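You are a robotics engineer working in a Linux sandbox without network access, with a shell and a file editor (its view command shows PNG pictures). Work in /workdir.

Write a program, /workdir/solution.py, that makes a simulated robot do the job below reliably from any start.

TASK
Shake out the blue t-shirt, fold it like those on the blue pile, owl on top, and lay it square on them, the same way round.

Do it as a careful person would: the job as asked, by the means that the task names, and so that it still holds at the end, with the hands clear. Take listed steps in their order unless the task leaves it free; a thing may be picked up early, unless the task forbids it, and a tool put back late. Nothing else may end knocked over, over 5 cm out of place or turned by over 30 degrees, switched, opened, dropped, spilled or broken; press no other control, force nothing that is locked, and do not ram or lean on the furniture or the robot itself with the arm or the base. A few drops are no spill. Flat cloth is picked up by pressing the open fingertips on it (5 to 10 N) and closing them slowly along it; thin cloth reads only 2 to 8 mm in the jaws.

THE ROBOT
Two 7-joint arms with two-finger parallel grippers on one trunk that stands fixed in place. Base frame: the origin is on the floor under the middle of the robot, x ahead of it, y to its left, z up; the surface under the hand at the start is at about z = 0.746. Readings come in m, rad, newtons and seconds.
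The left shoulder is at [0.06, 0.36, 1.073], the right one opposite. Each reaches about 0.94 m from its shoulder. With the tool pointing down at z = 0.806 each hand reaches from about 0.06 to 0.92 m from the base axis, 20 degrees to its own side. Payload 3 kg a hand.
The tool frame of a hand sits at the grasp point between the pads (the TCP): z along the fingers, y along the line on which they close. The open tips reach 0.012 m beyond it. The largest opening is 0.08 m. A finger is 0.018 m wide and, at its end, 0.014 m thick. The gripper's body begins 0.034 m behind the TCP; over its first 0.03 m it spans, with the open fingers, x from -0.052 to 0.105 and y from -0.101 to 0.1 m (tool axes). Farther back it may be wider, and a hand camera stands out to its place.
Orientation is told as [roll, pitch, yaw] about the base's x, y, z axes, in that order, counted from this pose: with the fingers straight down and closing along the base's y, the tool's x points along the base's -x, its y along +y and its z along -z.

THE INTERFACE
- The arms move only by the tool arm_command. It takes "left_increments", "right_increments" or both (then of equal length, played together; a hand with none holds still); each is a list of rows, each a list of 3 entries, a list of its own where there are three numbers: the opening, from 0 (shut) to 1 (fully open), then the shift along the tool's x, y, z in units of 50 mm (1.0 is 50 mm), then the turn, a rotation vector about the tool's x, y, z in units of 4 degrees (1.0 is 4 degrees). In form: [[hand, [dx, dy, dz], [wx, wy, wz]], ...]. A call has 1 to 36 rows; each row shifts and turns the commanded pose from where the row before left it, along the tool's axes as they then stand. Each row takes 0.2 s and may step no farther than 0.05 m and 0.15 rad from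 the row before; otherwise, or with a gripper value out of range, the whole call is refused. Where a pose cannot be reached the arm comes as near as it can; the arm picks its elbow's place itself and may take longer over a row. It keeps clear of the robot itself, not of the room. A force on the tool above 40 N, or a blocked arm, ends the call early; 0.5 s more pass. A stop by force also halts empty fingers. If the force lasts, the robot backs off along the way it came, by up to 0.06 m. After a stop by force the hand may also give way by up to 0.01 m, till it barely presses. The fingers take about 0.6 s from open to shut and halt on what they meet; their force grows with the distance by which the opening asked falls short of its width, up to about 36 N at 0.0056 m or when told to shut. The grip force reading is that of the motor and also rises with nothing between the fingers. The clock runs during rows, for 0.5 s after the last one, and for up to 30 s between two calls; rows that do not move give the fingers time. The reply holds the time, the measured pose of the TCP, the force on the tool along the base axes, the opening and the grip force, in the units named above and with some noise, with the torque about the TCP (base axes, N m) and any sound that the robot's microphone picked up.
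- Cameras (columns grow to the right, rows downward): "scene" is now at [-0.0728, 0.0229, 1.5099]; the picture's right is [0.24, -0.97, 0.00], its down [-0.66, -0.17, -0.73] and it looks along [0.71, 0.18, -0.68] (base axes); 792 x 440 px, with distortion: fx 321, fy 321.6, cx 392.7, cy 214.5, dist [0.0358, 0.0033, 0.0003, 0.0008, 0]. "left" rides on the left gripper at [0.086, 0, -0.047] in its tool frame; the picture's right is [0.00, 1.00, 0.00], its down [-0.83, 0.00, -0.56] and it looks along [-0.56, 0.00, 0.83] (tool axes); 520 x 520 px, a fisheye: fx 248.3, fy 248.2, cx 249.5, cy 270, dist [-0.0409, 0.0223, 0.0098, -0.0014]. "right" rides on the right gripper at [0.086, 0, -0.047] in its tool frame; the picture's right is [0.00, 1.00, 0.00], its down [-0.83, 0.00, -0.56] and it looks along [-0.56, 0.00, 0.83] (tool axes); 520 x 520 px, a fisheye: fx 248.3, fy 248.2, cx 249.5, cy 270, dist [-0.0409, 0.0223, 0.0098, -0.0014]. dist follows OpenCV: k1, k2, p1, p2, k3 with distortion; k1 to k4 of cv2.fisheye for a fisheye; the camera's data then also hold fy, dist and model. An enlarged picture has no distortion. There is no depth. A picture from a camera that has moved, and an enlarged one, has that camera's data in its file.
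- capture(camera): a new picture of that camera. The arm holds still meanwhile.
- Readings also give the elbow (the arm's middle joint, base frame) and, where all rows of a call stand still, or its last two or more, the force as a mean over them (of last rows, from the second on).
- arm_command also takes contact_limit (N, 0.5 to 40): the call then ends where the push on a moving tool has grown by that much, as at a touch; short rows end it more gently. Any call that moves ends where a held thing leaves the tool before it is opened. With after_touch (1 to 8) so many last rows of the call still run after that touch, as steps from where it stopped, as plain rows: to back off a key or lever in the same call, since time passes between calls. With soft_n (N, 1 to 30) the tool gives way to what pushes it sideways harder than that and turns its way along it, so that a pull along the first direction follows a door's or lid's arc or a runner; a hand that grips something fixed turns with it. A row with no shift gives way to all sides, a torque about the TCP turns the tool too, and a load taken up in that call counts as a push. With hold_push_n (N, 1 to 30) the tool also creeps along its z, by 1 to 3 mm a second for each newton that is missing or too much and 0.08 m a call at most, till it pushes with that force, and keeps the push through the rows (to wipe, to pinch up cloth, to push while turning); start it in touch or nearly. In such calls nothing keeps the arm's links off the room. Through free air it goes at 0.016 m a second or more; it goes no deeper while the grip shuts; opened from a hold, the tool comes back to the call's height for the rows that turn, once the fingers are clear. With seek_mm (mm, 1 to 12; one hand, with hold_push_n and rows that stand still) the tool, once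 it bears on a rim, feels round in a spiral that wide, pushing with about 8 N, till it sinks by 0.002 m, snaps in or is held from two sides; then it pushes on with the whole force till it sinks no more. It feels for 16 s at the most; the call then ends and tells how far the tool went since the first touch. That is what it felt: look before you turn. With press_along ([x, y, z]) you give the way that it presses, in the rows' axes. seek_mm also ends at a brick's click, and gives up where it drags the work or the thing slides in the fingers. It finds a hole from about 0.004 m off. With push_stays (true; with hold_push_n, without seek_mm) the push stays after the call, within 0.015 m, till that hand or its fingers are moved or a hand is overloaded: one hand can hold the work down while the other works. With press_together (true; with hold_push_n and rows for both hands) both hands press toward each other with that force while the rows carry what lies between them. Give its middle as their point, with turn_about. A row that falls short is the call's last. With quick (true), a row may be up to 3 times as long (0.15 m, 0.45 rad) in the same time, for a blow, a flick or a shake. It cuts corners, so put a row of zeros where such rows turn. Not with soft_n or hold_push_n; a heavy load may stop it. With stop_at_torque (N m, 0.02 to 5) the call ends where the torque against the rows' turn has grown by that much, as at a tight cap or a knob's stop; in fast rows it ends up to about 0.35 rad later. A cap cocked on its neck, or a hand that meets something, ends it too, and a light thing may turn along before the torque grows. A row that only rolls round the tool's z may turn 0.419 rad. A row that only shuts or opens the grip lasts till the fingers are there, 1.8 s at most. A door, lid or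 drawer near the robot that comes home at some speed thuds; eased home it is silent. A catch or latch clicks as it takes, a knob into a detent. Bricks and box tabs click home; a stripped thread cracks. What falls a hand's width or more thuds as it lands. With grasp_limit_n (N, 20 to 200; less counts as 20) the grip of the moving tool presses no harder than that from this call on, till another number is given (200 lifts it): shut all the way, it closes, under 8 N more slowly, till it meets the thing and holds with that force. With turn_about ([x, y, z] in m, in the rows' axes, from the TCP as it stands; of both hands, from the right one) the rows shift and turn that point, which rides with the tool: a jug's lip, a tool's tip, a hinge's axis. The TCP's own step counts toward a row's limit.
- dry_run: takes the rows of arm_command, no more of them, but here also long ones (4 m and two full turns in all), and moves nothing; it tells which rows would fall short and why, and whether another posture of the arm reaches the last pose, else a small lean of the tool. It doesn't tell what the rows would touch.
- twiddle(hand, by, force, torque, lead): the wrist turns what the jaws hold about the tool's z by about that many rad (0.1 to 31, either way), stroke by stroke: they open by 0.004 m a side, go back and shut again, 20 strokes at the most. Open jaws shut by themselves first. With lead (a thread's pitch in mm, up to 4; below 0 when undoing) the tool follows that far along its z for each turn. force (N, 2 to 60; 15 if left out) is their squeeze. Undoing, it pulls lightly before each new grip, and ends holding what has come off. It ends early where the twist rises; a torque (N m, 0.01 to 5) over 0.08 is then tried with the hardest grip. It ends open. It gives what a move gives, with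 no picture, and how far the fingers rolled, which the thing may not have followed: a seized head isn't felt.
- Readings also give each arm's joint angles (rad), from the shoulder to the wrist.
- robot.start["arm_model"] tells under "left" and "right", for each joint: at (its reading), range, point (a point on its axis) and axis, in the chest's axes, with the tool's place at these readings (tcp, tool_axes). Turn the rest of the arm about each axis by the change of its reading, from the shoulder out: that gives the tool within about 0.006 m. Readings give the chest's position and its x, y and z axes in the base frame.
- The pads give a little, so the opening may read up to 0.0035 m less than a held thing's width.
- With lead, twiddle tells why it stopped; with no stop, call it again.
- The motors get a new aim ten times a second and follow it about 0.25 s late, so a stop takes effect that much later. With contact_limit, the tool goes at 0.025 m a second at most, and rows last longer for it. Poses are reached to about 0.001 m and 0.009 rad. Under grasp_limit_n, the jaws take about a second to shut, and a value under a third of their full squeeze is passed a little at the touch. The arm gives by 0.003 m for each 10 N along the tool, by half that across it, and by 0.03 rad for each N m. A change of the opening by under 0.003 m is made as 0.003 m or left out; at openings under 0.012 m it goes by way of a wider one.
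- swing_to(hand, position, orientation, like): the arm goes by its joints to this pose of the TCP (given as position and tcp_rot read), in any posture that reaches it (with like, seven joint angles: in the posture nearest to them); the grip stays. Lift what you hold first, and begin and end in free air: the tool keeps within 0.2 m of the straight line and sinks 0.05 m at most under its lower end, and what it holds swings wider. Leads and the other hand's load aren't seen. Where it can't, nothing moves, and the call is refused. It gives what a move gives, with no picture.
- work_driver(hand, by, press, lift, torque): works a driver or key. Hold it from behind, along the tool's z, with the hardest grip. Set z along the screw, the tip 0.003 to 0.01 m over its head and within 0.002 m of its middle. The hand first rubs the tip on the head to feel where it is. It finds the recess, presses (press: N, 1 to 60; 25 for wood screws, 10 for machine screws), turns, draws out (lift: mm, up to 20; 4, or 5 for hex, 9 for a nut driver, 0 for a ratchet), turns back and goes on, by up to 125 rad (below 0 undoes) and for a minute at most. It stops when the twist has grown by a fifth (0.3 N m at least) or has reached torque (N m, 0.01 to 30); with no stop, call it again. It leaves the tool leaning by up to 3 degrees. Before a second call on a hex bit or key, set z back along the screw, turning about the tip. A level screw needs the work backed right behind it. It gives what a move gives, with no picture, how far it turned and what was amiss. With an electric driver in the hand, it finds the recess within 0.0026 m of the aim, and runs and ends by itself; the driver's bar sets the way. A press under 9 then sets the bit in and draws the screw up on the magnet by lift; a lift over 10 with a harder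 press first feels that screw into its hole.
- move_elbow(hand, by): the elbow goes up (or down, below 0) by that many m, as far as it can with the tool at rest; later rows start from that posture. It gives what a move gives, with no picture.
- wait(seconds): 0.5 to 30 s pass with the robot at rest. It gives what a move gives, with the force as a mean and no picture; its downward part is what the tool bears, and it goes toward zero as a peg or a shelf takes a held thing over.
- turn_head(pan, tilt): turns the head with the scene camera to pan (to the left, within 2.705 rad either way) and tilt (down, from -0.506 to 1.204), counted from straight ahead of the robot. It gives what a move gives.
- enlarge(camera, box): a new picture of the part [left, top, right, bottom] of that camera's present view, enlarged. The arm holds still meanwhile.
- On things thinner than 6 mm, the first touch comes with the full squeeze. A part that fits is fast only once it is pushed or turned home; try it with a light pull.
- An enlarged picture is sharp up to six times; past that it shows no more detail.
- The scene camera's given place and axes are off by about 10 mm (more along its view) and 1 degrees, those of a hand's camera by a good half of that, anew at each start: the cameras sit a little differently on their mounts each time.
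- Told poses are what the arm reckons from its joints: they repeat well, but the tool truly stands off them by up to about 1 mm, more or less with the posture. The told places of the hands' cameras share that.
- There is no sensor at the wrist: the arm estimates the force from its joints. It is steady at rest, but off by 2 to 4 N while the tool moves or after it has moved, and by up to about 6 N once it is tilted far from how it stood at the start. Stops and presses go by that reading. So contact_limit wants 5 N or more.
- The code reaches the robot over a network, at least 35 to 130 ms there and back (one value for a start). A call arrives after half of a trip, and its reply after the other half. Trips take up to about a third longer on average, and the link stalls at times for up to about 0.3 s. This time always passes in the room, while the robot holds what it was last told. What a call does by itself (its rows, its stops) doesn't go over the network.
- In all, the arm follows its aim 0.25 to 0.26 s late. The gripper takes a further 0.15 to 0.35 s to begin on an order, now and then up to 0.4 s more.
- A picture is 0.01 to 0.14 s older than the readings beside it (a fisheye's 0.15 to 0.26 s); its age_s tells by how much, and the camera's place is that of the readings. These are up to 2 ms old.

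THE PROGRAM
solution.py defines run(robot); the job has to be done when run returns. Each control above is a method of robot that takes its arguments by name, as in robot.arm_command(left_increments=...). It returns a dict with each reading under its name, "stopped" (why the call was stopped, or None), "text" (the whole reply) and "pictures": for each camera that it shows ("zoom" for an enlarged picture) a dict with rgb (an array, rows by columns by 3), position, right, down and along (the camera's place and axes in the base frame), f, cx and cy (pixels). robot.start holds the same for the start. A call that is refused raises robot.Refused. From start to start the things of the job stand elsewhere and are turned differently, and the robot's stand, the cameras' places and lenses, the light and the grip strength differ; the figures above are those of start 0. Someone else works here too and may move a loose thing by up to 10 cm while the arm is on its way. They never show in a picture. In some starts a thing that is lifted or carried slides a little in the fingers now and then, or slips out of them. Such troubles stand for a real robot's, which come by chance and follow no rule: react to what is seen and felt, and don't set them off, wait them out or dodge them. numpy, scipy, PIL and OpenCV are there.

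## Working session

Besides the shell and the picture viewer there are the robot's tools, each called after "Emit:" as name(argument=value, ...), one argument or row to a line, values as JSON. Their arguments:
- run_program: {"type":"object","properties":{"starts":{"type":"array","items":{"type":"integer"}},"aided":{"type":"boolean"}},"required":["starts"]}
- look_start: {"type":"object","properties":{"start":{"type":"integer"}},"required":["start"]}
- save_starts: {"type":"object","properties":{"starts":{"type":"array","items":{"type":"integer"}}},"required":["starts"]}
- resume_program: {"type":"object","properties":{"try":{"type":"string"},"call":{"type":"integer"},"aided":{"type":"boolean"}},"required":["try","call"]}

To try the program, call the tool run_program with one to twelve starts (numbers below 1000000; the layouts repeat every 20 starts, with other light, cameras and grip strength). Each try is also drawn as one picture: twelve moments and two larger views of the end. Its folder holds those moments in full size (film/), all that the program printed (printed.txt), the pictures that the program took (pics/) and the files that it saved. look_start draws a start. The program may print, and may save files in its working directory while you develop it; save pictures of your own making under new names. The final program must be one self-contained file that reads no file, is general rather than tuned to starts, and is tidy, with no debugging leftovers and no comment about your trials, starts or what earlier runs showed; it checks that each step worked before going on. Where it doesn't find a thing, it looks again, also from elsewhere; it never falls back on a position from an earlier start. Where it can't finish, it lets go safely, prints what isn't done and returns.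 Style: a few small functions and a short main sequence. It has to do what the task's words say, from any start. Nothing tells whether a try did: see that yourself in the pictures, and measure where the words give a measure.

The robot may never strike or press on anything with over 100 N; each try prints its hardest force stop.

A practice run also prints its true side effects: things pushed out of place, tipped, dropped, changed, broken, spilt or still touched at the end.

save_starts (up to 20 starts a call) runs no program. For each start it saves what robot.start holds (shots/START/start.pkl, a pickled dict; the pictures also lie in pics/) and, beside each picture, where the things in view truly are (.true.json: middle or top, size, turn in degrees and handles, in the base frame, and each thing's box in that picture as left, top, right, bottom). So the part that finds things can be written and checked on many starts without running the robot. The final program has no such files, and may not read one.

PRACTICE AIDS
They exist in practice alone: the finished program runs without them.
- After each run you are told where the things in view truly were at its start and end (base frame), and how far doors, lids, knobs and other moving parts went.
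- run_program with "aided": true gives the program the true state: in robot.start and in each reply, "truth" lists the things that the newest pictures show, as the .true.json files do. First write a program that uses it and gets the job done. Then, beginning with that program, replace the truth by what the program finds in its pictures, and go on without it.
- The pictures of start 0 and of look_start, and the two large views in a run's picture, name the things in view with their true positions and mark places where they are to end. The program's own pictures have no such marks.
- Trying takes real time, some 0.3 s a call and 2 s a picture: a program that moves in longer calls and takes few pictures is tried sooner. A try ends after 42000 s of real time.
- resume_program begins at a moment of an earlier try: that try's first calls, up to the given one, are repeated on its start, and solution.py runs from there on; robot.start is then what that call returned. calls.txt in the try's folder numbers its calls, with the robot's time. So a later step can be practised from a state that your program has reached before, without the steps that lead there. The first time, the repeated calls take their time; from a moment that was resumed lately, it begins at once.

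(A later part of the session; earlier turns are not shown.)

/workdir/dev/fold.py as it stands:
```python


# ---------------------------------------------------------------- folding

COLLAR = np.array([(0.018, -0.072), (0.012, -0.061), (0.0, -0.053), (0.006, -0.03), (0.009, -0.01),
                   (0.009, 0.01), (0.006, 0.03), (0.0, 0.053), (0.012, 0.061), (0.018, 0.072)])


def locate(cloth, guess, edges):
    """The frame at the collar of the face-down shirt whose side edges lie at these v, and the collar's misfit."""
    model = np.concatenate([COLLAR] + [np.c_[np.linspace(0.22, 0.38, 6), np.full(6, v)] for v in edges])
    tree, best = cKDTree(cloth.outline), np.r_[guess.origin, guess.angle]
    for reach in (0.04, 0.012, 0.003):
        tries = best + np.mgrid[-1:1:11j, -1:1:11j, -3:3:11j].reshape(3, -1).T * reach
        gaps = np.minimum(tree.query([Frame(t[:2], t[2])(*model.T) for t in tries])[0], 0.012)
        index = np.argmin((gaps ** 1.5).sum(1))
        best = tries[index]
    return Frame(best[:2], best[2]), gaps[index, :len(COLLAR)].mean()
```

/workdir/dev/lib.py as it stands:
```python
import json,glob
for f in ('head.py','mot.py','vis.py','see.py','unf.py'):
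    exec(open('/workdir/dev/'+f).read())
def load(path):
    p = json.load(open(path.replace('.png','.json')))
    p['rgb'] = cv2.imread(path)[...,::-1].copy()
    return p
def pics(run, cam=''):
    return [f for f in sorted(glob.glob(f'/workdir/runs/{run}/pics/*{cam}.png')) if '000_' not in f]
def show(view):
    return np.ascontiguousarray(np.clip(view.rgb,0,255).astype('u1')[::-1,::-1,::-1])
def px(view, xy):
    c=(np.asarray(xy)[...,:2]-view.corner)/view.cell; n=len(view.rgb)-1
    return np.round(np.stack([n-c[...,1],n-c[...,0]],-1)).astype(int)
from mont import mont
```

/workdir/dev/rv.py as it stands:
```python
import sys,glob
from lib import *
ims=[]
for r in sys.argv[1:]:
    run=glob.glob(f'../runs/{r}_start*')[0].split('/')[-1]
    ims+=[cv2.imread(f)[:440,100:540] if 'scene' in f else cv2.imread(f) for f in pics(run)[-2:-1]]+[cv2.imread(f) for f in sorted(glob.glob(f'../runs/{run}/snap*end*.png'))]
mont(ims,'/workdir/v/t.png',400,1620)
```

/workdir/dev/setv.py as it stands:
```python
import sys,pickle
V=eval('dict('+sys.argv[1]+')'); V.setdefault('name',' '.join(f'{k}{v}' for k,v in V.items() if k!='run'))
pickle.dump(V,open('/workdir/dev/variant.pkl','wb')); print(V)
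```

Emit:
resume_program(
  try="020_start62",
  call=113,
  aided=true,
)

```text
start 62: the program ran to its end; ended at 285 s after 18 calls; force stops 0; side effects: none; picture: runs/024_start62/film.png
truly, at the start (base frame, m): blue t-shirt middle [0.707, 0.176, 0.774], its own corners (two of the hem, then the upper outer ends) [[0.632, 0.15, 0.743], [0.7, 0.178, 0.743], [0.782, 0.095, 0.743], [0.633, 0.235, 0.743]], the middle of its top edge [0.794, 0.177, 0.747], 21% lying open; blue album page middle [0.612, -0.155, 0.756], turned -90.0 degrees; yellow album page middle [0.7, -0.155, 0.756], turned -90.0 degrees; purple album page middle [0.524, -0.155, 0.756], turned -90.0 degrees; spacer strip middle [0.662, -0.25, 0.755], turned -90.0 degrees; spacer strip middle [0.662, -0.3, 0.755], turned -90.0 degrees; spacer strip middle [0.662, -0.35, 0.755], turned -90.0 degrees; album back cover middle [0.552, -0.35, 0.767], turned -90.0 degrees; album leaflet middle [0.913, -0.35, 0.873], turned -90.0 degrees
truly, at the end (base frame, m): blue t-shirt middle [0.401, 0.724, 0.785], its own corners (two of the hem, then the upper outer ends) [[0.497, 0.659, 0.747], [0.426, 0.656, 0.757], [0.377, 0.604, 0.761], [0.409, 0.849, 0.786]], the middle of its top edge [0.507, 0.778, 0.785], 33% lying open; folded blue t-shirt middle [0.418, 0.777, 0.773], turned -90.0 degrees; folded blue t-shirt middle [0.428, 0.78, 0.752], turned -93.0 degrees; album back cover middle [0.552, -0.35, 0.767], turned -90.0 degrees; yellow napkin middle [0.662, 0.734, 0.766], its own corners [[0.687, 0.83, 0.768], [0.654, 0.729, 0.742], [0.716, 0.634, 0.742], [0.728, 0.8, 0.742]], 29% lying open; purple album page middle [0.524, -0.155, 0.756], turned -90.0 degrees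; spacer strip middle [0.662, -0.35, 0.755], turned -90.0 degrees; spacer strip middle [0.662, -0.3, 0.755], turned -90.0 degrees; spacer strip middle [0.662, -0.25, 0.755], turned -90.0 degrees; blue album page middle [0.612, -0.155, 0.756], turned -90.0 degrees; yellow album page middle [0.7, -0.155, 0.756], turned -90.0 degrees
```

```bash
cd /workdir/dev; python3 setv.py 'run="020_start62",u=-0.035,g=0.06,tilt=0.15,D=0.045,h=0.09'
```

```text
{'run': '020_start62', 'u': -0.035, 'g': 0.06, 'tilt': 0.15, 'D': 0.045, 'h': 0.09, 'name': 'u-0.035 g0.06 tilt0.15 D0.045 h0.09'}
```

Emit:
resume_program(
  try="020_start62",
  call=113,
  aided=true,
)

```text
start 62: the program ran to its end; ended at 284 s after 19 calls; force stops 0; side effects: none; picture: runs/025_start62/film.png
truly, at the start (base frame, m): blue t-shirt middle [0.707, 0.176, 0.774], its own corners (two of the hem, then the upper outer ends) [[0.632, 0.15, 0.743], [0.7, 0.178, 0.743], [0.782, 0.095, 0.743], [0.633, 0.235, 0.743]], the middle of its top edge [0.794, 0.177, 0.747], 21% lying open; blue album page middle [0.612, -0.155, 0.756], turned -90.0 degrees; yellow album page middle [0.7, -0.155, 0.756], turned -90.0 degrees; purple album page middle [0.524, -0.155, 0.756], turned -90.0 degrees; spacer strip middle [0.662, -0.25, 0.755], turned -90.0 degrees; spacer strip middle [0.662, -0.3, 0.755], turned -90.0 degrees; spacer strip middle [0.662, -0.35, 0.755], turned -90.0 degrees; album back cover middle [0.552, -0.35, 0.767], turned -90.0 degrees; album leaflet middle [0.913, -0.35, 0.873], turned -90.0 degrees
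truly, at the end (base frame, m): blue t-shirt middle [0.391, 0.766, 0.799], its own corners (two of the hem, then the upper outer ends) [[0.484, 0.76, 0.798], [0.428, 0.755, 0.812], [0.396, 0.679, 0.803], [0.414, 0.848, 0.793]], the middle of its top edge [0.499, 0.761, 0.794], 25% lying open; folded blue t-shirt middle [0.418, 0.776, 0.773], turned -90.0 degrees; folded blue t-shirt middle [0.428, 0.779, 0.752], turned -93.0 degrees; album back cover middle [0.552, -0.35, 0.767], turned -90.0 degrees; yellow napkin middle [0.662, 0.734, 0.766], its own corners [[0.687, 0.83, 0.768], [0.654, 0.729, 0.742], [0.716, 0.634, 0.742], [0.728, 0.8, 0.742]], 29% lying open; purple album page middle [0.524, -0.155, 0.756], turned -90.0 degrees; spacer strip middle [0.662, -0.35, 0.755], turned -90.0 degrees; spacer strip middle [0.662, -0.3, 0.755], turned -90.0 degrees; spacer strip middle [0.662, -0.25, 0.755], turned -90.0 degrees; blue album page middle [0.612, -0.155, 0.756], turned -90.0 degrees; yellow album page middle [0.7, -0.155, 0.756], turned -90.0 degrees
```

```bash
cd /workdir/dev; sed -i 's/\[2:-1\]/[-2:-1]/; s/320 if len(ims)%5==0 else 400/400/' rv.py; python3 rv.py 023 024 025; for r in 023 024 025; do grep -B3 -A1 -E "^grab" ../runs/${r}_*/log.txt | cut -c1-100; done
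```

```text
[8 arm 13s t=263]  l:0.392,0.191,0.760 0.00,0.00,-0.12 F0,2,7 w67.5 e1.34 q0.5,0.3,0.1
[9 arm 30s t=266] stopped in row 7 (left hand): the held thing left the tool; the commanded pose is 
[10 arm 22s t=268]  l:0.393,0.163,0.764 0.00,0.00,-0.12 F2,-0,6 w9.8 e1.34 q0.6,0.3,0.0
grab [9.8]
[11 arm 12s t=269]  l:0.391,0.166,0.792 0.00,0.00,-0.12 F1,1,-1 w9.5 e1.36 q0.7,0.2,-0.1
[7 arm 16s t=262]  l:0.392,0.194,0.763 0.00,0.00,-0.06 F0,1,5 w54.3 e1.35 q0.5,0.3,0.1
[8 arm 23s t=264]  l:0.393,0.174,0.764 0.00,0.01,-0.06 F1,3,9 w12.9 e1.34 q0.5,0.3,0.1
[9 arm 54s t=270]  l:0.393,0.174,0.763 0.00,0.00,-0.06 F-0,0,8 w7.6 e1.35 q0.6,0.3,0.0
grab [7.6]
[10 arm 10s t=271]  l:0.391,0.179,0.791 0.00,-0.00,-0.06 F2,-0,-2 w6.2 e1.36 q0.6,0.2,-0.1
[8 arm 15s t=263]  l:0.369,0.192,0.761 0.00,0.00,-0.14 F-1,2,7 w59.4 e1.34 q0.7,0.3,-0.0
[9 arm 27s t=266] stopped in row 7 (left hand): the held thing left the tool; the commanded pose is 
[10 arm 19s t=268]  l:0.371,0.170,0.764 0.00,0.01,-0.15 F1,2,5 w8.7 e1.35 q0.8,0.3,-0.0
grab [8.7]
[11 arm 10s t=269]  l:0.368,0.171,0.793 0.00,-0.00,-0.14 F2,1,-1 w8.4 e1.37 q0.8,0.2,-0.1
```

View /workdir/v/t.png

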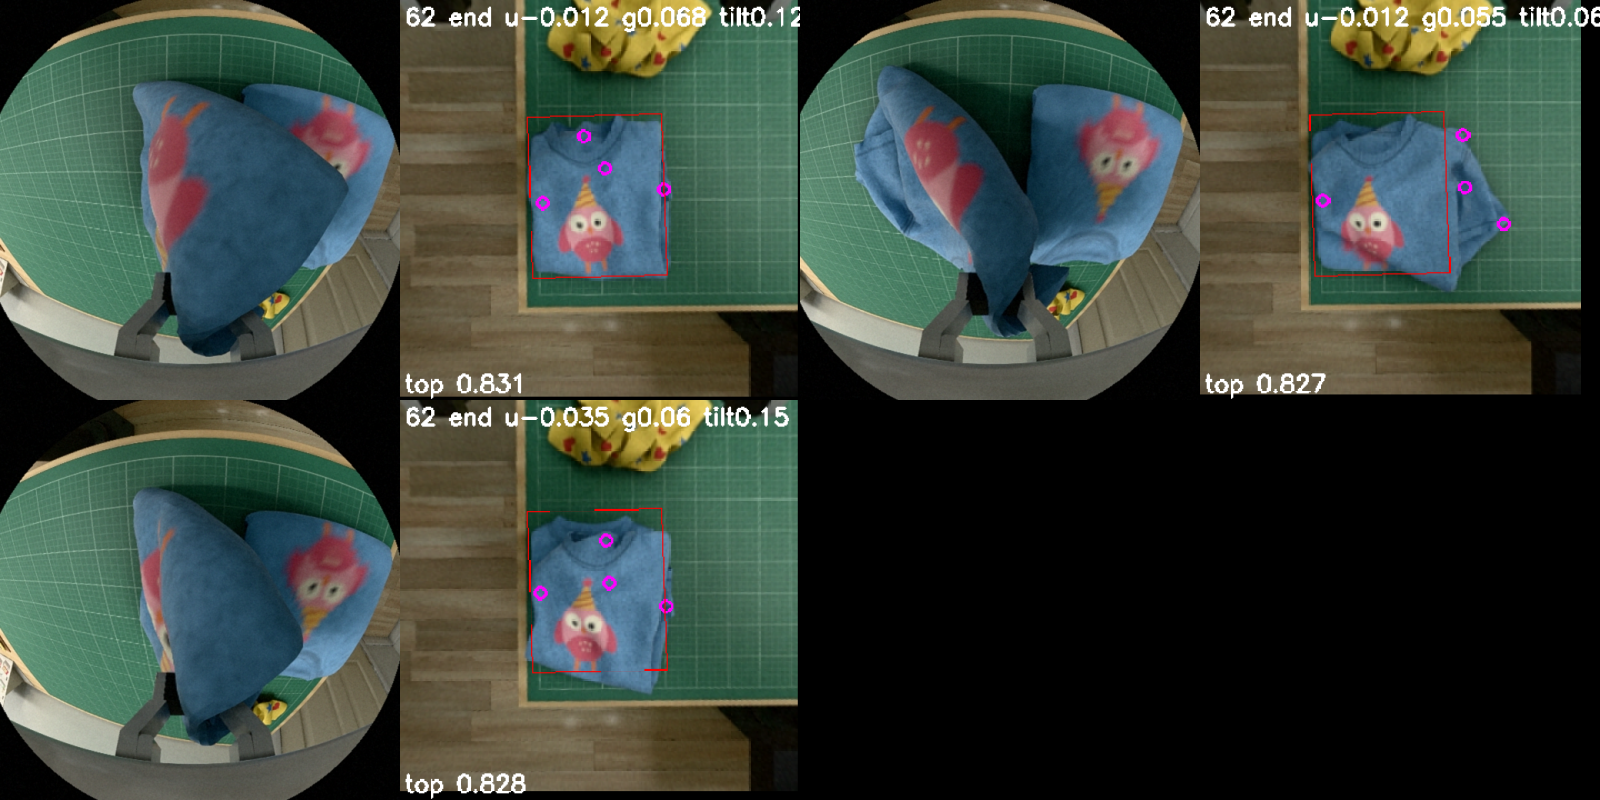

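```bash
cd /workdir/dev; ls; cat build.sh; wc -l head.py mot.py vis.py see.py unf.py fold.py dbg.py job.py; cat head.py mot.py
```

```text
base10.py
build.sh
dbg.py
e1.py
e10.py
e2.py
e3.py
e4.py
e5.py
e6.py
e7.py
e8.py
e9.py
fold.py
geo.py
head.py
job.py
job_016.py
job_020.py
lib.py
mont.py
mot.py
mot_013.py
p1.py
r1.py
res.py
rv.py
see.py
setv.py
sn.py
st_014_start27.pkl
st_014_start30.pkl
state.py
t1.py
t2.py
t3.py
t4.py
t5.py
t6.py
t7.py
t_cal.py
tv.py
unf.py
variant.pkl
vis.py
x21.py
x22.py
x6.py
x_common.py
#!/bin/bash
cd /workdir/dev
cat "$@" > /workdir/solution.py
python3 -m py_compile /workdir/solution.py && echo built
    7 head.py
  161 mot.py
  104 vis.py
  154 see.py
   31 unf.py
   18 fold.py
   56 dbg.py
  282 job.py
  813 total
"""Shakes out the blue t-shirt, folds it like those on the pile and lays it on them."""

import cv2
import numpy as np
from scipy import ndimage, optimize
from scipy.spatial import cKDTree
from scipy.spatial.transform import Rotation as Rot

HANDS = ("left", "right")
SIDE = {"left": 1, "right": -1}
DOWN = np.diag([-1.0, 1.0, -1.0])
FULL_OPENING = 0.08
TIP = 0.012


def other(hand):
    return HANDS[hand == "left"]


def unit(v):
    v = np.asarray(v, float)
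    return v / max(np.linalg.norm(v), 1e-9)


def heading(v):
    return np.arctan2(v[1], v[0])


def along(angle):
    return np.array([np.cos(angle), np.sin(angle)])


def wrap(angle, middle=0.0, period=2 * np.pi):
    return (angle - middle + period / 2) % period + middle - period / 2


def pose(xy, z, yaw=0.0, lean=(0.0, 0.0)):
    """A tool pose as one vector; lean is the angle by which the fingers point along x and y."""
    return np.array([xy[0], xy[1], z, yaw, lean[0], lean[1]], float)


def axes(p):
    return (Rot.from_rotvec([p[5], -p[4], 0]) * Rot.from_rotvec([0, 0, p[3]])).as_matrix() @ DOWN


class Arms:
    """Moves the hands through poses in the base frame and keeps the newest readings."""

    def __init__(self, robot):
        self.robot, self.state = robot, dict(robot.start)
        chest = np.array(self.state["chest position"])
        self.shoulder = {h: chest + self.state["arm_model"][h]["point"][0] for h in HANDS}
        self.opening = {h: min(self.width(h), FULL_OPENING) if self.width(h) > 0.02 else 0.0 for h in HANDS}

    def call(self, name, **arguments):
        reply = getattr(self.robot, name)(**arguments)
        self.state.update(reply)
        return reply

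    def width(self, hand):
        return self.state[hand + "_grip_width"]

    def azimuth(self, hand, xy):
        return heading(np.asarray(xy)[:2] - self.shoulder[hand][:2])

    def easy_yaw(self, hand, xy):
        """The middle of the wrist's range of turn at this place."""
        return self.azimuth(hand, xy) - 0.785 * SIDE[hand]

    def at(self, hand):
        position = self.state[hand + "_position"]
        turn = Rot.from_euler("xyz", self.state[hand + "_tcp_rot"])
        fingers = turn.apply([0, 0, -1])
        lean = unit(fingers[:2]) * np.arccos(np.clip(-fingers[2], -1, 1))
        yaw = heading((Rot.from_rotvec([-lean[1], lean[0], 0]) * turn).apply([1, 0, 0]))
        return pose(position, position[2], wrap(yaw, self.easy_yaw(hand, position)), lean)

    def stretch(self, hand, p):
        """Distance from the shoulder to the wrist in this pose."""
        fingers = axes(p)[:, 2]
        out = np.append(along(self.azimuth(hand, p)), 0)
        wrist = p[:3] - 0.207 * fingers - 0.088 * unit(out - fingers * (out @ fingers))
        return np.linalg.norm(wrist - self.shoulder[hand])

    def reachable(self, hand, p):
        """The pose, leaning just as far as the arm's length demands."""
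        p = np.array(p, float)
        for _ in range(60):
            length = self.stretch(hand, p)
            if 0.225 <= length <= 0.70:
                break
            p[4:] += 0.01 * along(self.azimuth(hand, p)) * (1 if length > 0.70 else -1)
        return p

    def send(self, tracks, **options):
        """One call of rows: for each hand a list of (pose, opening)."""
        increments = {}
        for hand, track in tracks.items():
            rows, last = increments.setdefault(hand + "_increments", []), self.at(hand)
            for p, opening in track:
                back = axes(last).T
                shift = back @ (p - last)[:3] / 0.05
                turn = Rot.from_matrix(back @ axes(p)).as_rotvec(degrees=True) / 4
                rows.append([float(opening / FULL_OPENING), shift.tolist(), turn.tolist()])
                last, self.opening[hand] = p, opening
        return not self.call("arm_command", **increments, **options)["stopped"]

    def gap(self, hand, p):
        return np.linalg.norm((self.at(hand) - p) * [1, 1, 1, 0.15, 0.15, 0.15])

    def raise_elbow(self, hand):
        self.call("move_elbow", hand=hand, by=0.3)

    def untwist(self, hand):
        """Brings the arm back into its upright posture, with the tool where it is."""
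        angles = list(self.state[hand + "_joint angles"])
        if abs(angles[2]) > 0.3:
            angles[0], angles[2], angles[4] = -SIDE[hand] * self.azimuth(hand, self.at(hand)), 0.0, 0.0
            self.call("swing_to", hand=hand, position=self.state[hand + "_position"],
                      orientation=self.state[hand + "_tcp_rot"], like=angles)

    def move(self, ways, opening=None, step=0.048, rest=0, gently=False, **options):
        """Takes each hand through its list of poses, all hands in step. False if they didn't get there."""
        for _ in range(3):
            tracks, legs = self.plan(ways, opening, step, rest, gently)
            for first in range(0, max(len(legs) - 1, 1), 35):
                part = {h: track[first:first + 36] for h, track in tracks.items()}
                if not self.send(part, **options):
                    return False
                gaps = np.max([[self.gap(h, p) for p, _ in track] for h, track in part.items()], axis=0)
                if gaps[-1] > 0.012:
                    break
            else:
                return True
            ways = {h: way[legs[first + gaps.argmin()]:] for h, way in ways.items()}
            for hand in ways:
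                self.raise_elbow(hand)
        return False

    def plan(self, ways, opening, step, rest, gently):
        """Cuts the ways into rows; also tells to which leg of the ways each row belongs."""
        last, tracks, legs = {h: self.at(h) for h in ways}, {h: [] for h in ways}, []
        for k, goals in enumerate(zip(*ways.values())):
            shifts = {h: self.reachable(h, goal) - last[h] for h, goal in zip(ways, goals)}
            rows = int(np.ceil(max(max(np.linalg.norm(d[:3]) / step, np.linalg.norm(d[3:]) / 0.135, 1) for d in shifts.values())))
            shares = np.linspace(0, 1, rows + 1)[1:]
            if gently:
                shares = (1 - np.cos(np.linspace(0, np.pi, max(int(1.6 * rows) + 2, 9))[1:])) / 2
            for hand, shift in shifts.items():
                tracks[hand] += [(last[hand] + share * shift, opening or self.opening[hand]) for share in shares]
                last[hand] = last[hand] + shift
            legs += [k] * len(shares)
        return {h: track + track[-1:] * rest for h, track in tracks.items()}, legs + legs[-1:] * rest

    def grip(self, hands, opening, rows=1, **options):
        return self.send({h: [(self.at(h), opening)] * rows for h in hands}, **options)

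    def sweep(self, hands, opening, inward):
        """Changes the opening slowly, with the finger on the inward side standing still."""
        start = max(self.width(hands[0]), 0.01)
        return self.send({h: [(self.at(h) + np.r_[inward * (start - gap) / 2, 0, 0, 0, 0], gap)
                              for gap in np.linspace(start, opening, 8)[1:]] for h in hands})

    def holds(self, hand):
        return self.opening[hand] == 0 and self.width(hand) > 0.001

    def capture(self, camera):
        return self.call("capture", camera=camera)["pictures"][camera]
```

```bash
cd /workdir/dev; cat vis.py see.py
```

```text
# ---------------------------------------------------------------- cameras

class Camera:
    """A picture of a hand's fisheye; mount (turn and shift) corrects the told place."""

    def __init__(self, picture, mount=np.zeros(6)):
        self.picture = picture
        told = np.array([picture[k] for k in ("right", "down", "along")]).T
        self.axes = told @ Rot.from_rotvec(mount[:3]).as_matrix()
        self.position = np.array(picture["position"]) + told @ mount[3:]

    def rays(self, xy, z):
        points = np.concatenate([xy, np.full(np.shape(xy)[:-1] + (1,), z)], -1)
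        return (points - self.position) @ self.axes

    def ground(self, rays, z):
        rays = rays @ self.axes.T
        return self.position[:2] + rays[..., :2] * (z - self.position[2]) / rays[..., 2:]

    def sample(self, xy, z):
        """Colours at these places of a level plane, and where the hand doesn't hide them."""
        x, y, depth = np.moveaxis(self.rays(xy, z), -1, 0)
        k, radius = self.picture["dist"], np.hypot(x, y) + 1e-9
        angle = np.arctan2(radius, depth)
        scale = angle * np.polyval([k[3], k[2], k[1], k[0], 1], angle ** 2) / radius
        u, v = x * scale, y * scale
        columns = (self.picture["f"] * u + self.picture["cx"]).astype("f4")
        rows = (self.picture["fy"] * v + self.picture["cy"]).astype("f4")
        rgb = cv2.remap(self.picture["rgb"].astype("f4"), columns, rows, cv2.INTER_LINEAR)
        return rgb, (angle < 1.0) & ((v < 0.27) | ((v < 0.7) & (abs(u) < 0.3)))


class TopView:
    """A level square of the table as seen from straight above; rows run along x, columns along y."""

    def __init__(self, camera, middle, half, z, cell=0.0015):
        self.camera, self.z, self.cell = camera, z, cell
        self.corner = np.asarray(middle, float)[:2] - half
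        steps = np.arange(0, 2 * half, cell)
        self.xy = self.corner + np.stack(np.meshgrid(steps, steps, indexing="ij"), -1)
        self.rgb, self.seen = camera.sample(self.xy, z)
        red, green, blue = np.moveaxis(np.log(cv2.GaussianBlur(self.rgb, (0, 0), 0.7) + 4), -1, 0)
        greenish = self.seen & (green - red > 0.2) & (green - blue > 0.05)
        tints = np.stack([blue - green, red - green], -1)
        blueness, redness = np.moveaxis(tints - np.median(tints[greenish], 0), -1, 0)
        glaring = blue > np.log(240)
        self.mat = self.seen & (abs(blueness) < 0.2) & (redness < 0.3) & ~glaring
        self.blue = self.seen & ((blueness > 0.27) | glaring) & (blue - red > 0.15)
        self.pink = self.seen & (blueness > 0.17) & (red - green > 0.2)
        printed = self.blue | self.pink
        self.cloth = printed | ndimage.binary_closing(printed, np.ones((3, 3)), round(0.009 / cell)) & (redness > 0.3)

    def place(self, cells):
        return self.corner + self.cell * np.asarray(cells, float)

    def patches(self, mask, least_area):
        """The mask's connected patches with their holes filled, the largest first."""
        mask = ndimage.binary_opening(ndimage.binary_closing(mask, iterations=2), iterations=2)
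        labels, count = ndimage.label(ndimage.binary_fill_holes(mask))
        found = [labels == i for i in np.flatnonzero(np.bincount(labels.ravel()) * self.cell ** 2 > least_area) if i]
        return sorted(found, key=np.sum, reverse=True)

    def grid_lines(self):
        light = np.log(self.rgb[..., 0] + 4)
        return cv2.GaussianBlur(light, (0, 0), 0.003 / self.cell) - cv2.GaussianBlur(light, (0, 0), 0.008 / self.cell)


def grid_matches(first, second, size=64, search=14):
    """Pairs of places at which two top views show the same bit of the mat's grid."""
    lines = first.grid_lines(), second.grid_lines()
    clear = ndimage.binary_erosion(ndimage.binary_closing(first.mat & second.mat, iterations=2), iterations=6)
    pairs = []
    for r, c in np.mgrid[search:len(clear) - size - search:24, search:len(clear) - size - search:24].reshape(2, -1).T:
        if not clear[r:r + size, c:c + size].all():
            continue
        window = lines[1][r - search:r + size + search, c - search:c + size + search]
        score = cv2.matchTemplate(window, lines[0][r:r + size, c:c + size], cv2.TM_CCOEFF_NORMED)
        i, j = np.unravel_index(score.argmax(), score.shape)
        if score[i, j] > 0.5 and 0 < min(i, j) and max(i, j) < 2 * search:
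            peak = [k + (a - c2) / (2 * (a - 2 * b + c2))
                    for k, (a, b, c2) in ((i, score[i - 1:i + 2, j]), (j, score[i, j - 1:j + 2]))]
            middle = np.array([r, c]) + size / 2
            pairs.append([first.place(middle), first.place(middle + peak - search)])
    return np.array(pairs).reshape(-1, 2, 2)


def fit_mount(pictures, middle, z):
    """The camera's true seat on the hand: the one with which all pictures agree on the mat."""
    mount = np.zeros(6)
    for _ in range(3):
        views = [TopView(Camera(p, mount), middle, 0.2, z) for p in pictures]
        links = []
        for i, j in zip(*np.triu_indices(len(views), 1)):
            pairs = grid_matches(views[i], views[j])
            links.append([(pictures[k], views[k].camera.rays(pairs[:, n], z)) for n, k in enumerate((i, j))])

        def misfit(m):
            gaps = [np.subtract(*(Camera(p, m).ground(rays, z) for p, rays in link)).ravel() for link in links]
            return np.concatenate(gaps + [0.03 * m])

        mount = optimize.least_squares(misfit, mount, loss="cauchy", f_scale=0.001 if mount.any() else 0.004).x
    return mount


# ---------------------------------------------------------------- the table

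class Trouble(Exception):
    """A step didn't work."""


class Miss(Trouble):
    """The fingers didn't catch the cloth."""


class Frame:
    """Axes on the table: u ahead along the heading, v to the left of it."""

    def __init__(self, origin, angle):
        self.origin, self.angle = np.asarray(origin, float), angle
        self.axes = np.array([along(angle), along(angle + np.pi / 2)])

    def __call__(self, u, v):
        return self.origin + np.stack(np.broadcast_arrays(u, v), -1) @ self.axes

    def local(self, xy):
        return (np.asarray(xy)[..., :2] - self.origin) @ self.axes.T


class Cloth:
    """A blue patch in a top view."""

    def __init__(self, view, patch):
        self.view, self.patch = view, patch
        contours, _ = cv2.findContours(patch.astype("u1"), cv2.RETR_EXTERNAL, cv2.CHAIN_APPROX_NONE)
        self.outline = view.place(max(contours, key=len)[:, 0, ::-1])
        self.inside = view.xy[patch]
        self.middle, self.area = self.inside.mean(0), patch.sum() * view.cell ** 2
        self.owl = view.xy[patch & ndimage.binary_opening(view.pink)]
        self.shows_owl = len(self.owl) * view.cell ** 2 > 0.0008
        self.whole = not (patch & ~ndimage.binary_erosion(view.seen, iterations=3)).any()

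    def rectangle(self, angle):
        """The tightest rectangle, as a frame at its middle that heads about along angle, and its size."""
        turn = cv2.minAreaRect(self.outline.astype("f4"))[2]
        frame = Frame(self.middle, wrap(np.radians(turn), angle, np.pi / 2))
        low, high = frame.local(self.outline).min(0), frame.local(self.outline).max(0)
        return Frame(frame(*(low + high) / 2), frame.angle), high - low

    def edges(self, frame, near, far):
        """The right and the left edge, as v, between these two u."""
        u, v = frame.local(self.inside).T
        band = v[(u > near) & (u < far)]
        if not len(band):
            raise Trouble("the shirt doesn't lie as it should")
        return np.array([band.min(), band.max()])

    def squareness(self):
        return self.area / np.prod(self.rectangle(0)[1])


def eye(xy, z, yaw=0.0, tilt=0.3):
    """A pose from which the hand's camera looks down on xy."""
    return pose(xy, z, yaw, -tilt * along(yaw))


class Table:
    """What the hands' cameras and fingers have found out about the work place."""

    def __init__(self, arms):
        self.arms, self.mounts = arms, {h: np.zeros(6) for h in HANDS}
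        self.z = 0.746
        self.find_mat()
        self.feel_mat()
        for hand in HANDS:
            self.calibrate(hand)

    def clear(self, hand):
        """Takes a hand up and out of the way, to its own side."""
        p = self.arms.at(hand)
        aside = [0.42, self.right + (0.72 if hand == "left" else -0.25)]
        aside[1] = SIDE[hand] * max(SIDE[hand] * aside[1], 0.35)
        if np.linalg.norm(p[:2] - aside) > 0.05:
            lifted = np.r_[p[:2], max(p[2], self.z + 0.16), p[3:]]
            self.arms.move({hand: [lifted, pose(aside, self.z + 0.3)]})

    def picture(self, hand, p):
        now = self.arms.at(hand)
        self.arms.move({hand: [np.r_[now[:2], max(now[2], self.z + 0.12), now[3:]], p]}, FULL_OPENING, rest=1)
        return self.arms.capture(hand)

    def view(self, hand, p, middle, half, z, cell=0.0015):
        return TopView(Camera(self.picture(hand, p), self.mounts[hand]), middle, half, z, cell)

    def overview(self, y):
        return self.view("left", eye([0.56, y], self.z + 0.5), [0.6, y], 0.8, self.z, 0.003)

    def find_mat(self):
        """Finds the front and right edges of the mat."""
        self.arms.move({"right": [pose([0.45, -0.5], self.z + 0.35)]})
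        for y in (0.33, 0.1, 0.55):
            view = self.overview(y)
            mats = view.patches(view.mat, 0.2)
            if mats:
                front, right = np.percentile(view.xy[mats[0]], 0.5, axis=0)
                beside = view.xy[view.seen & (abs(view.xy[..., 0] - front - 0.15) < 0.05)]
                if beside[:, 1].min() < right - 0.03:
                    self.front, self.right = front, right
                    self.bare = np.array([front + 0.18, right + 0.25])
                    self.patches = self.cloths(view)
                    return
        raise Trouble("the mat wasn't found")

    def feel_mat(self):
        """Measures the mat's height with the fingertips."""
        spot = self.bare + [0, 0.08]
        self.arms.move({"left": [pose(spot, self.z + 0.1), pose(spot, self.z + 0.028)]}, 0.04)
        if not self.press(["left"]):
            raise Trouble("the mat wasn't felt")
        self.z = self.arms.at("left")[2] - TIP

    def press(self, hands, force=7):
        """Sinks the open fingers until they bear on what is under them."""
        for _ in range(6):
            self.arms.grip(hands, self.arms.opening[hands[0]], 5, hold_push_n=force)
            if all(self.arms.state[h + "_force"][2] > force - 2 for h in hands):
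                return True
        return False

    def calibrate(self, hand):
        self.clear(other(hand))
        pictures = [self.picture(hand, eye(self.bare + ahead * along(SIDE[hand] * yaw), self.z + height, SIDE[hand] * yaw, tilt))
                    for ahead, height, yaw, tilt in
                    ((0.06, 0.31, 0, 0.3), (0.03, 0.13, 0, 0.1), (0.03, 0.21, -1.1, 0.4), (0.03, 0.21, -2.4, 0.2))]
        self.mounts[hand] = fit_mount(pictures, self.bare, self.z)

    def cloths(self, view):
        on_mat = (view.xy[..., 0] > self.front - 0.012) & (view.xy[..., 1] > self.right - 0.055)
        return [Cloth(view, patch) for patch in view.patches(view.cloth & on_mat, 0.008)]

    def shirt(self, near, height=0.4, thick=0.005):
        """Looks at the shirt from above, again and from elsewhere until all of it is in view."""
        for attempt in range(4):
            hand = "left" if near[1] > -0.02 else "right"
            self.clear(other(hand))
            view = self.view(hand, eye(near + [0.06, 0], self.z + height), near, 0.36, self.z + thick)
            found = [c for c in self.cloths(view) if np.linalg.norm(c.middle - self.pile.origin) > 0.14]
            if found:
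                cloth = min(found, key=lambda c: np.linalg.norm(c.middle - near))
                if cloth.whole and np.linalg.norm(cloth.middle - near) < 0.09:
                    self.near = cloth.middle
                    return cloth
                near = cloth.middle
            else:
                near = self.bare + [0.1, 0.12 * (attempt - 1)]
            height += 0.04
        raise Trouble("the shirt wasn't found")
```

```bash
cd /workdir/dev; cat unf.py fold.py dbg.py
```

```text
# ---------------------------------------------------------------- shaking out

WIDTH, LENGTH, SPAN = 0.31, 0.415, 0.41


def tips(cloth):
    """The two points of the outline that lie farthest apart."""
    hull = cv2.convexHull(cloth.outline.astype("f4"))[:, 0].astype(float)
    gaps = np.linalg.norm(hull[:, None] - hull, axis=-1)
    return hull[list(np.unravel_index(gaps.argmax(), gaps.shape))]


def hem(cloth, angle):
    """A frame at the middle of the hem, heading out of it about along angle; None if no end lies square."""
    best, found = 0.9, None
    for turn in np.arange(-np.pi, np.pi, 0.02):
        frame = Frame(cloth.middle, angle + turn)
        u, v = frame.local(cloth.inside[::3]).T
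        band = u > u.max() - 0.12
        low, high = v[band].min(), v[band].max()
        fill = 3 * band.sum() * cloth.view.cell ** 2 / (0.12 * (high - low)) - 0.02 * abs(turn)
        if fill > best and abs(high - low - WIDTH) < 0.035:
            best, found = fill, Frame(frame(u.max(), (low + high) / 2), frame.angle)
    return found


def corner(cloth, direction):
    """The point of the outline that lies farthest out that way."""
    return cloth.outline[np.argmax(cloth.outline @ direction)]


# ---------------------------------------------------------------- folding

COLLAR = np.array([(0.018, -0.072), (0.012, -0.061), (0.0, -0.053), (0.006, -0.03), (0.009, -0.01),
                   (0.009, 0.01), (0.006, 0.03), (0.0, 0.053), (0.012, 0.061), (0.018, 0.072)])


def locate(cloth, guess, edges):
    """The frame at the collar of the face-down shirt whose side edges lie at these v, and the collar's misfit."""
    model = np.concatenate([COLLAR] + [np.c_[np.linspace(0.22, 0.38, 6), np.full(6, v)] for v in edges])
    tree, best = cKDTree(cloth.outline), np.r_[guess.origin, guess.angle]
    for reach in (0.04, 0.012, 0.003):
        tries = best + np.mgrid[-1:1:11j, -1:1:11j, -3:3:11j].reshape(3, -1).T * reach
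        gaps = np.minimum(tree.query([Frame(t[:2], t[2])(*model.T) for t in tries])[0], 0.012)
        index = np.argmin((gaps ** 1.5).sum(1))
        best = tries[index]
    return Frame(best[:2], best[2]), gaps[index, :len(COLLAR)].mean()

import time as _time
_LOG = open("log.txt", "w")
def log(*a):
    print(*a, file=_LOG, flush=True)
def _f(v, n=3):
    return ",".join(f"{x:.{n}f}" for x in v)
_A = []
def _call(self, name, **kw):
    t = _time.time()
    reply = getattr(self.robot, name)(**kw)
    self.state.update(reply)
    s = self.state
    _A[:] = [self]
    self.n = getattr(self, "n", 0) + 1
    head = reply["text"].split("time:")[0].strip().replace("\n", " ")
    log(f"[{self.n} {name[:3]} {_time.time()-t:.0f}s t={s['time']:.0f}]", (reply.get("stopped") or head)[:130],
        *[f"{h[0]}:{_f(self.at(h)[:3])} {_f(self.at(h)[3:],2)} F{_f(s[h+'_force'],0)} w{1000*s[h+'_grip_width']:.1f} e{s[h+'_elbow'][2]:.2f} q{_f(s[h+'_joint angles'][:3],1)}" for h in HANDS if h + "_increments" in kw or kw.get("hand") == h])
    if name == "capture":
        shirt(self)
    return reply
Arms.call = _call
def shirt(a, quiet=False):
    for t in a.state.get('truth', []):
        if t['name'] == 'blue t-shirt':
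            if not quiet:
                c = np.array(t['corners'])
                log('    T', 'own', *[_f(k) for k in t['own_corners']], 'mid', _f(c.mean(0)), 'size', _f(np.linalg.norm(np.diff(c[:, :2], axis=0), axis=1)), 'N', _f(t['neck']), 'open', t['lies_open'], 'top', t['top_z'])
            return t
import os as _os, pickle as _pickle
RUN = int(_os.path.basename(_os.getcwd())[:3])
START = int(_os.getcwd().split("start")[-1].split("_")[0])

_n = [0]
def snap(cloth, name="", pts=(), lines=()):
    v = cloth.view
    im = np.ascontiguousarray(np.clip(v.rgb, 0, 255).astype("u1")[::-1, ::-1, ::-1])
    def px(xy):
        c = (np.asarray(xy)[..., :2] - v.corner) / v.cell; n = len(v.rgb) - 1
        return np.round(np.stack([n - c[..., 1], n - c[..., 0]], -1)).astype(int)
    for p in pts:
        cv2.circle(im, px(p), 3, (0, 255, 255))
    for p in (_A and shirt(_A[0], True) or {}).get("own_corners", []):
        cv2.circle(im, px(p), 5, (255, 0, 255), 2)
    for l in lines:
        cv2.polylines(im, [px(np.array(l))], False, (0, 0, 255))
    c = px(cloth.middle); r = int(0.27 / v.cell)
    im = np.pad(im, ((r, r), (r, r), (0, 0)))[c[1]:c[1] + 2 * r, c[0]:c[0] + 2 * r].copy()
    _n[0] += 1
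    cv2.putText(im, f"{START} {name}", (4, 22), 0, 0.7, (255, 255, 255), 2)
    t = _A and shirt(_A[0], True)
    if t:
        cv2.putText(im, f"top {t['top_z']}", (4, 2 * r - 8), 0, 0.7, (255, 255, 255), 2)
    cv2.imwrite(f"snap{_n[0]:02d}_{name.split(' ')[0]}.png", im)
    log("snap", _n[0], name)
V = {}
```

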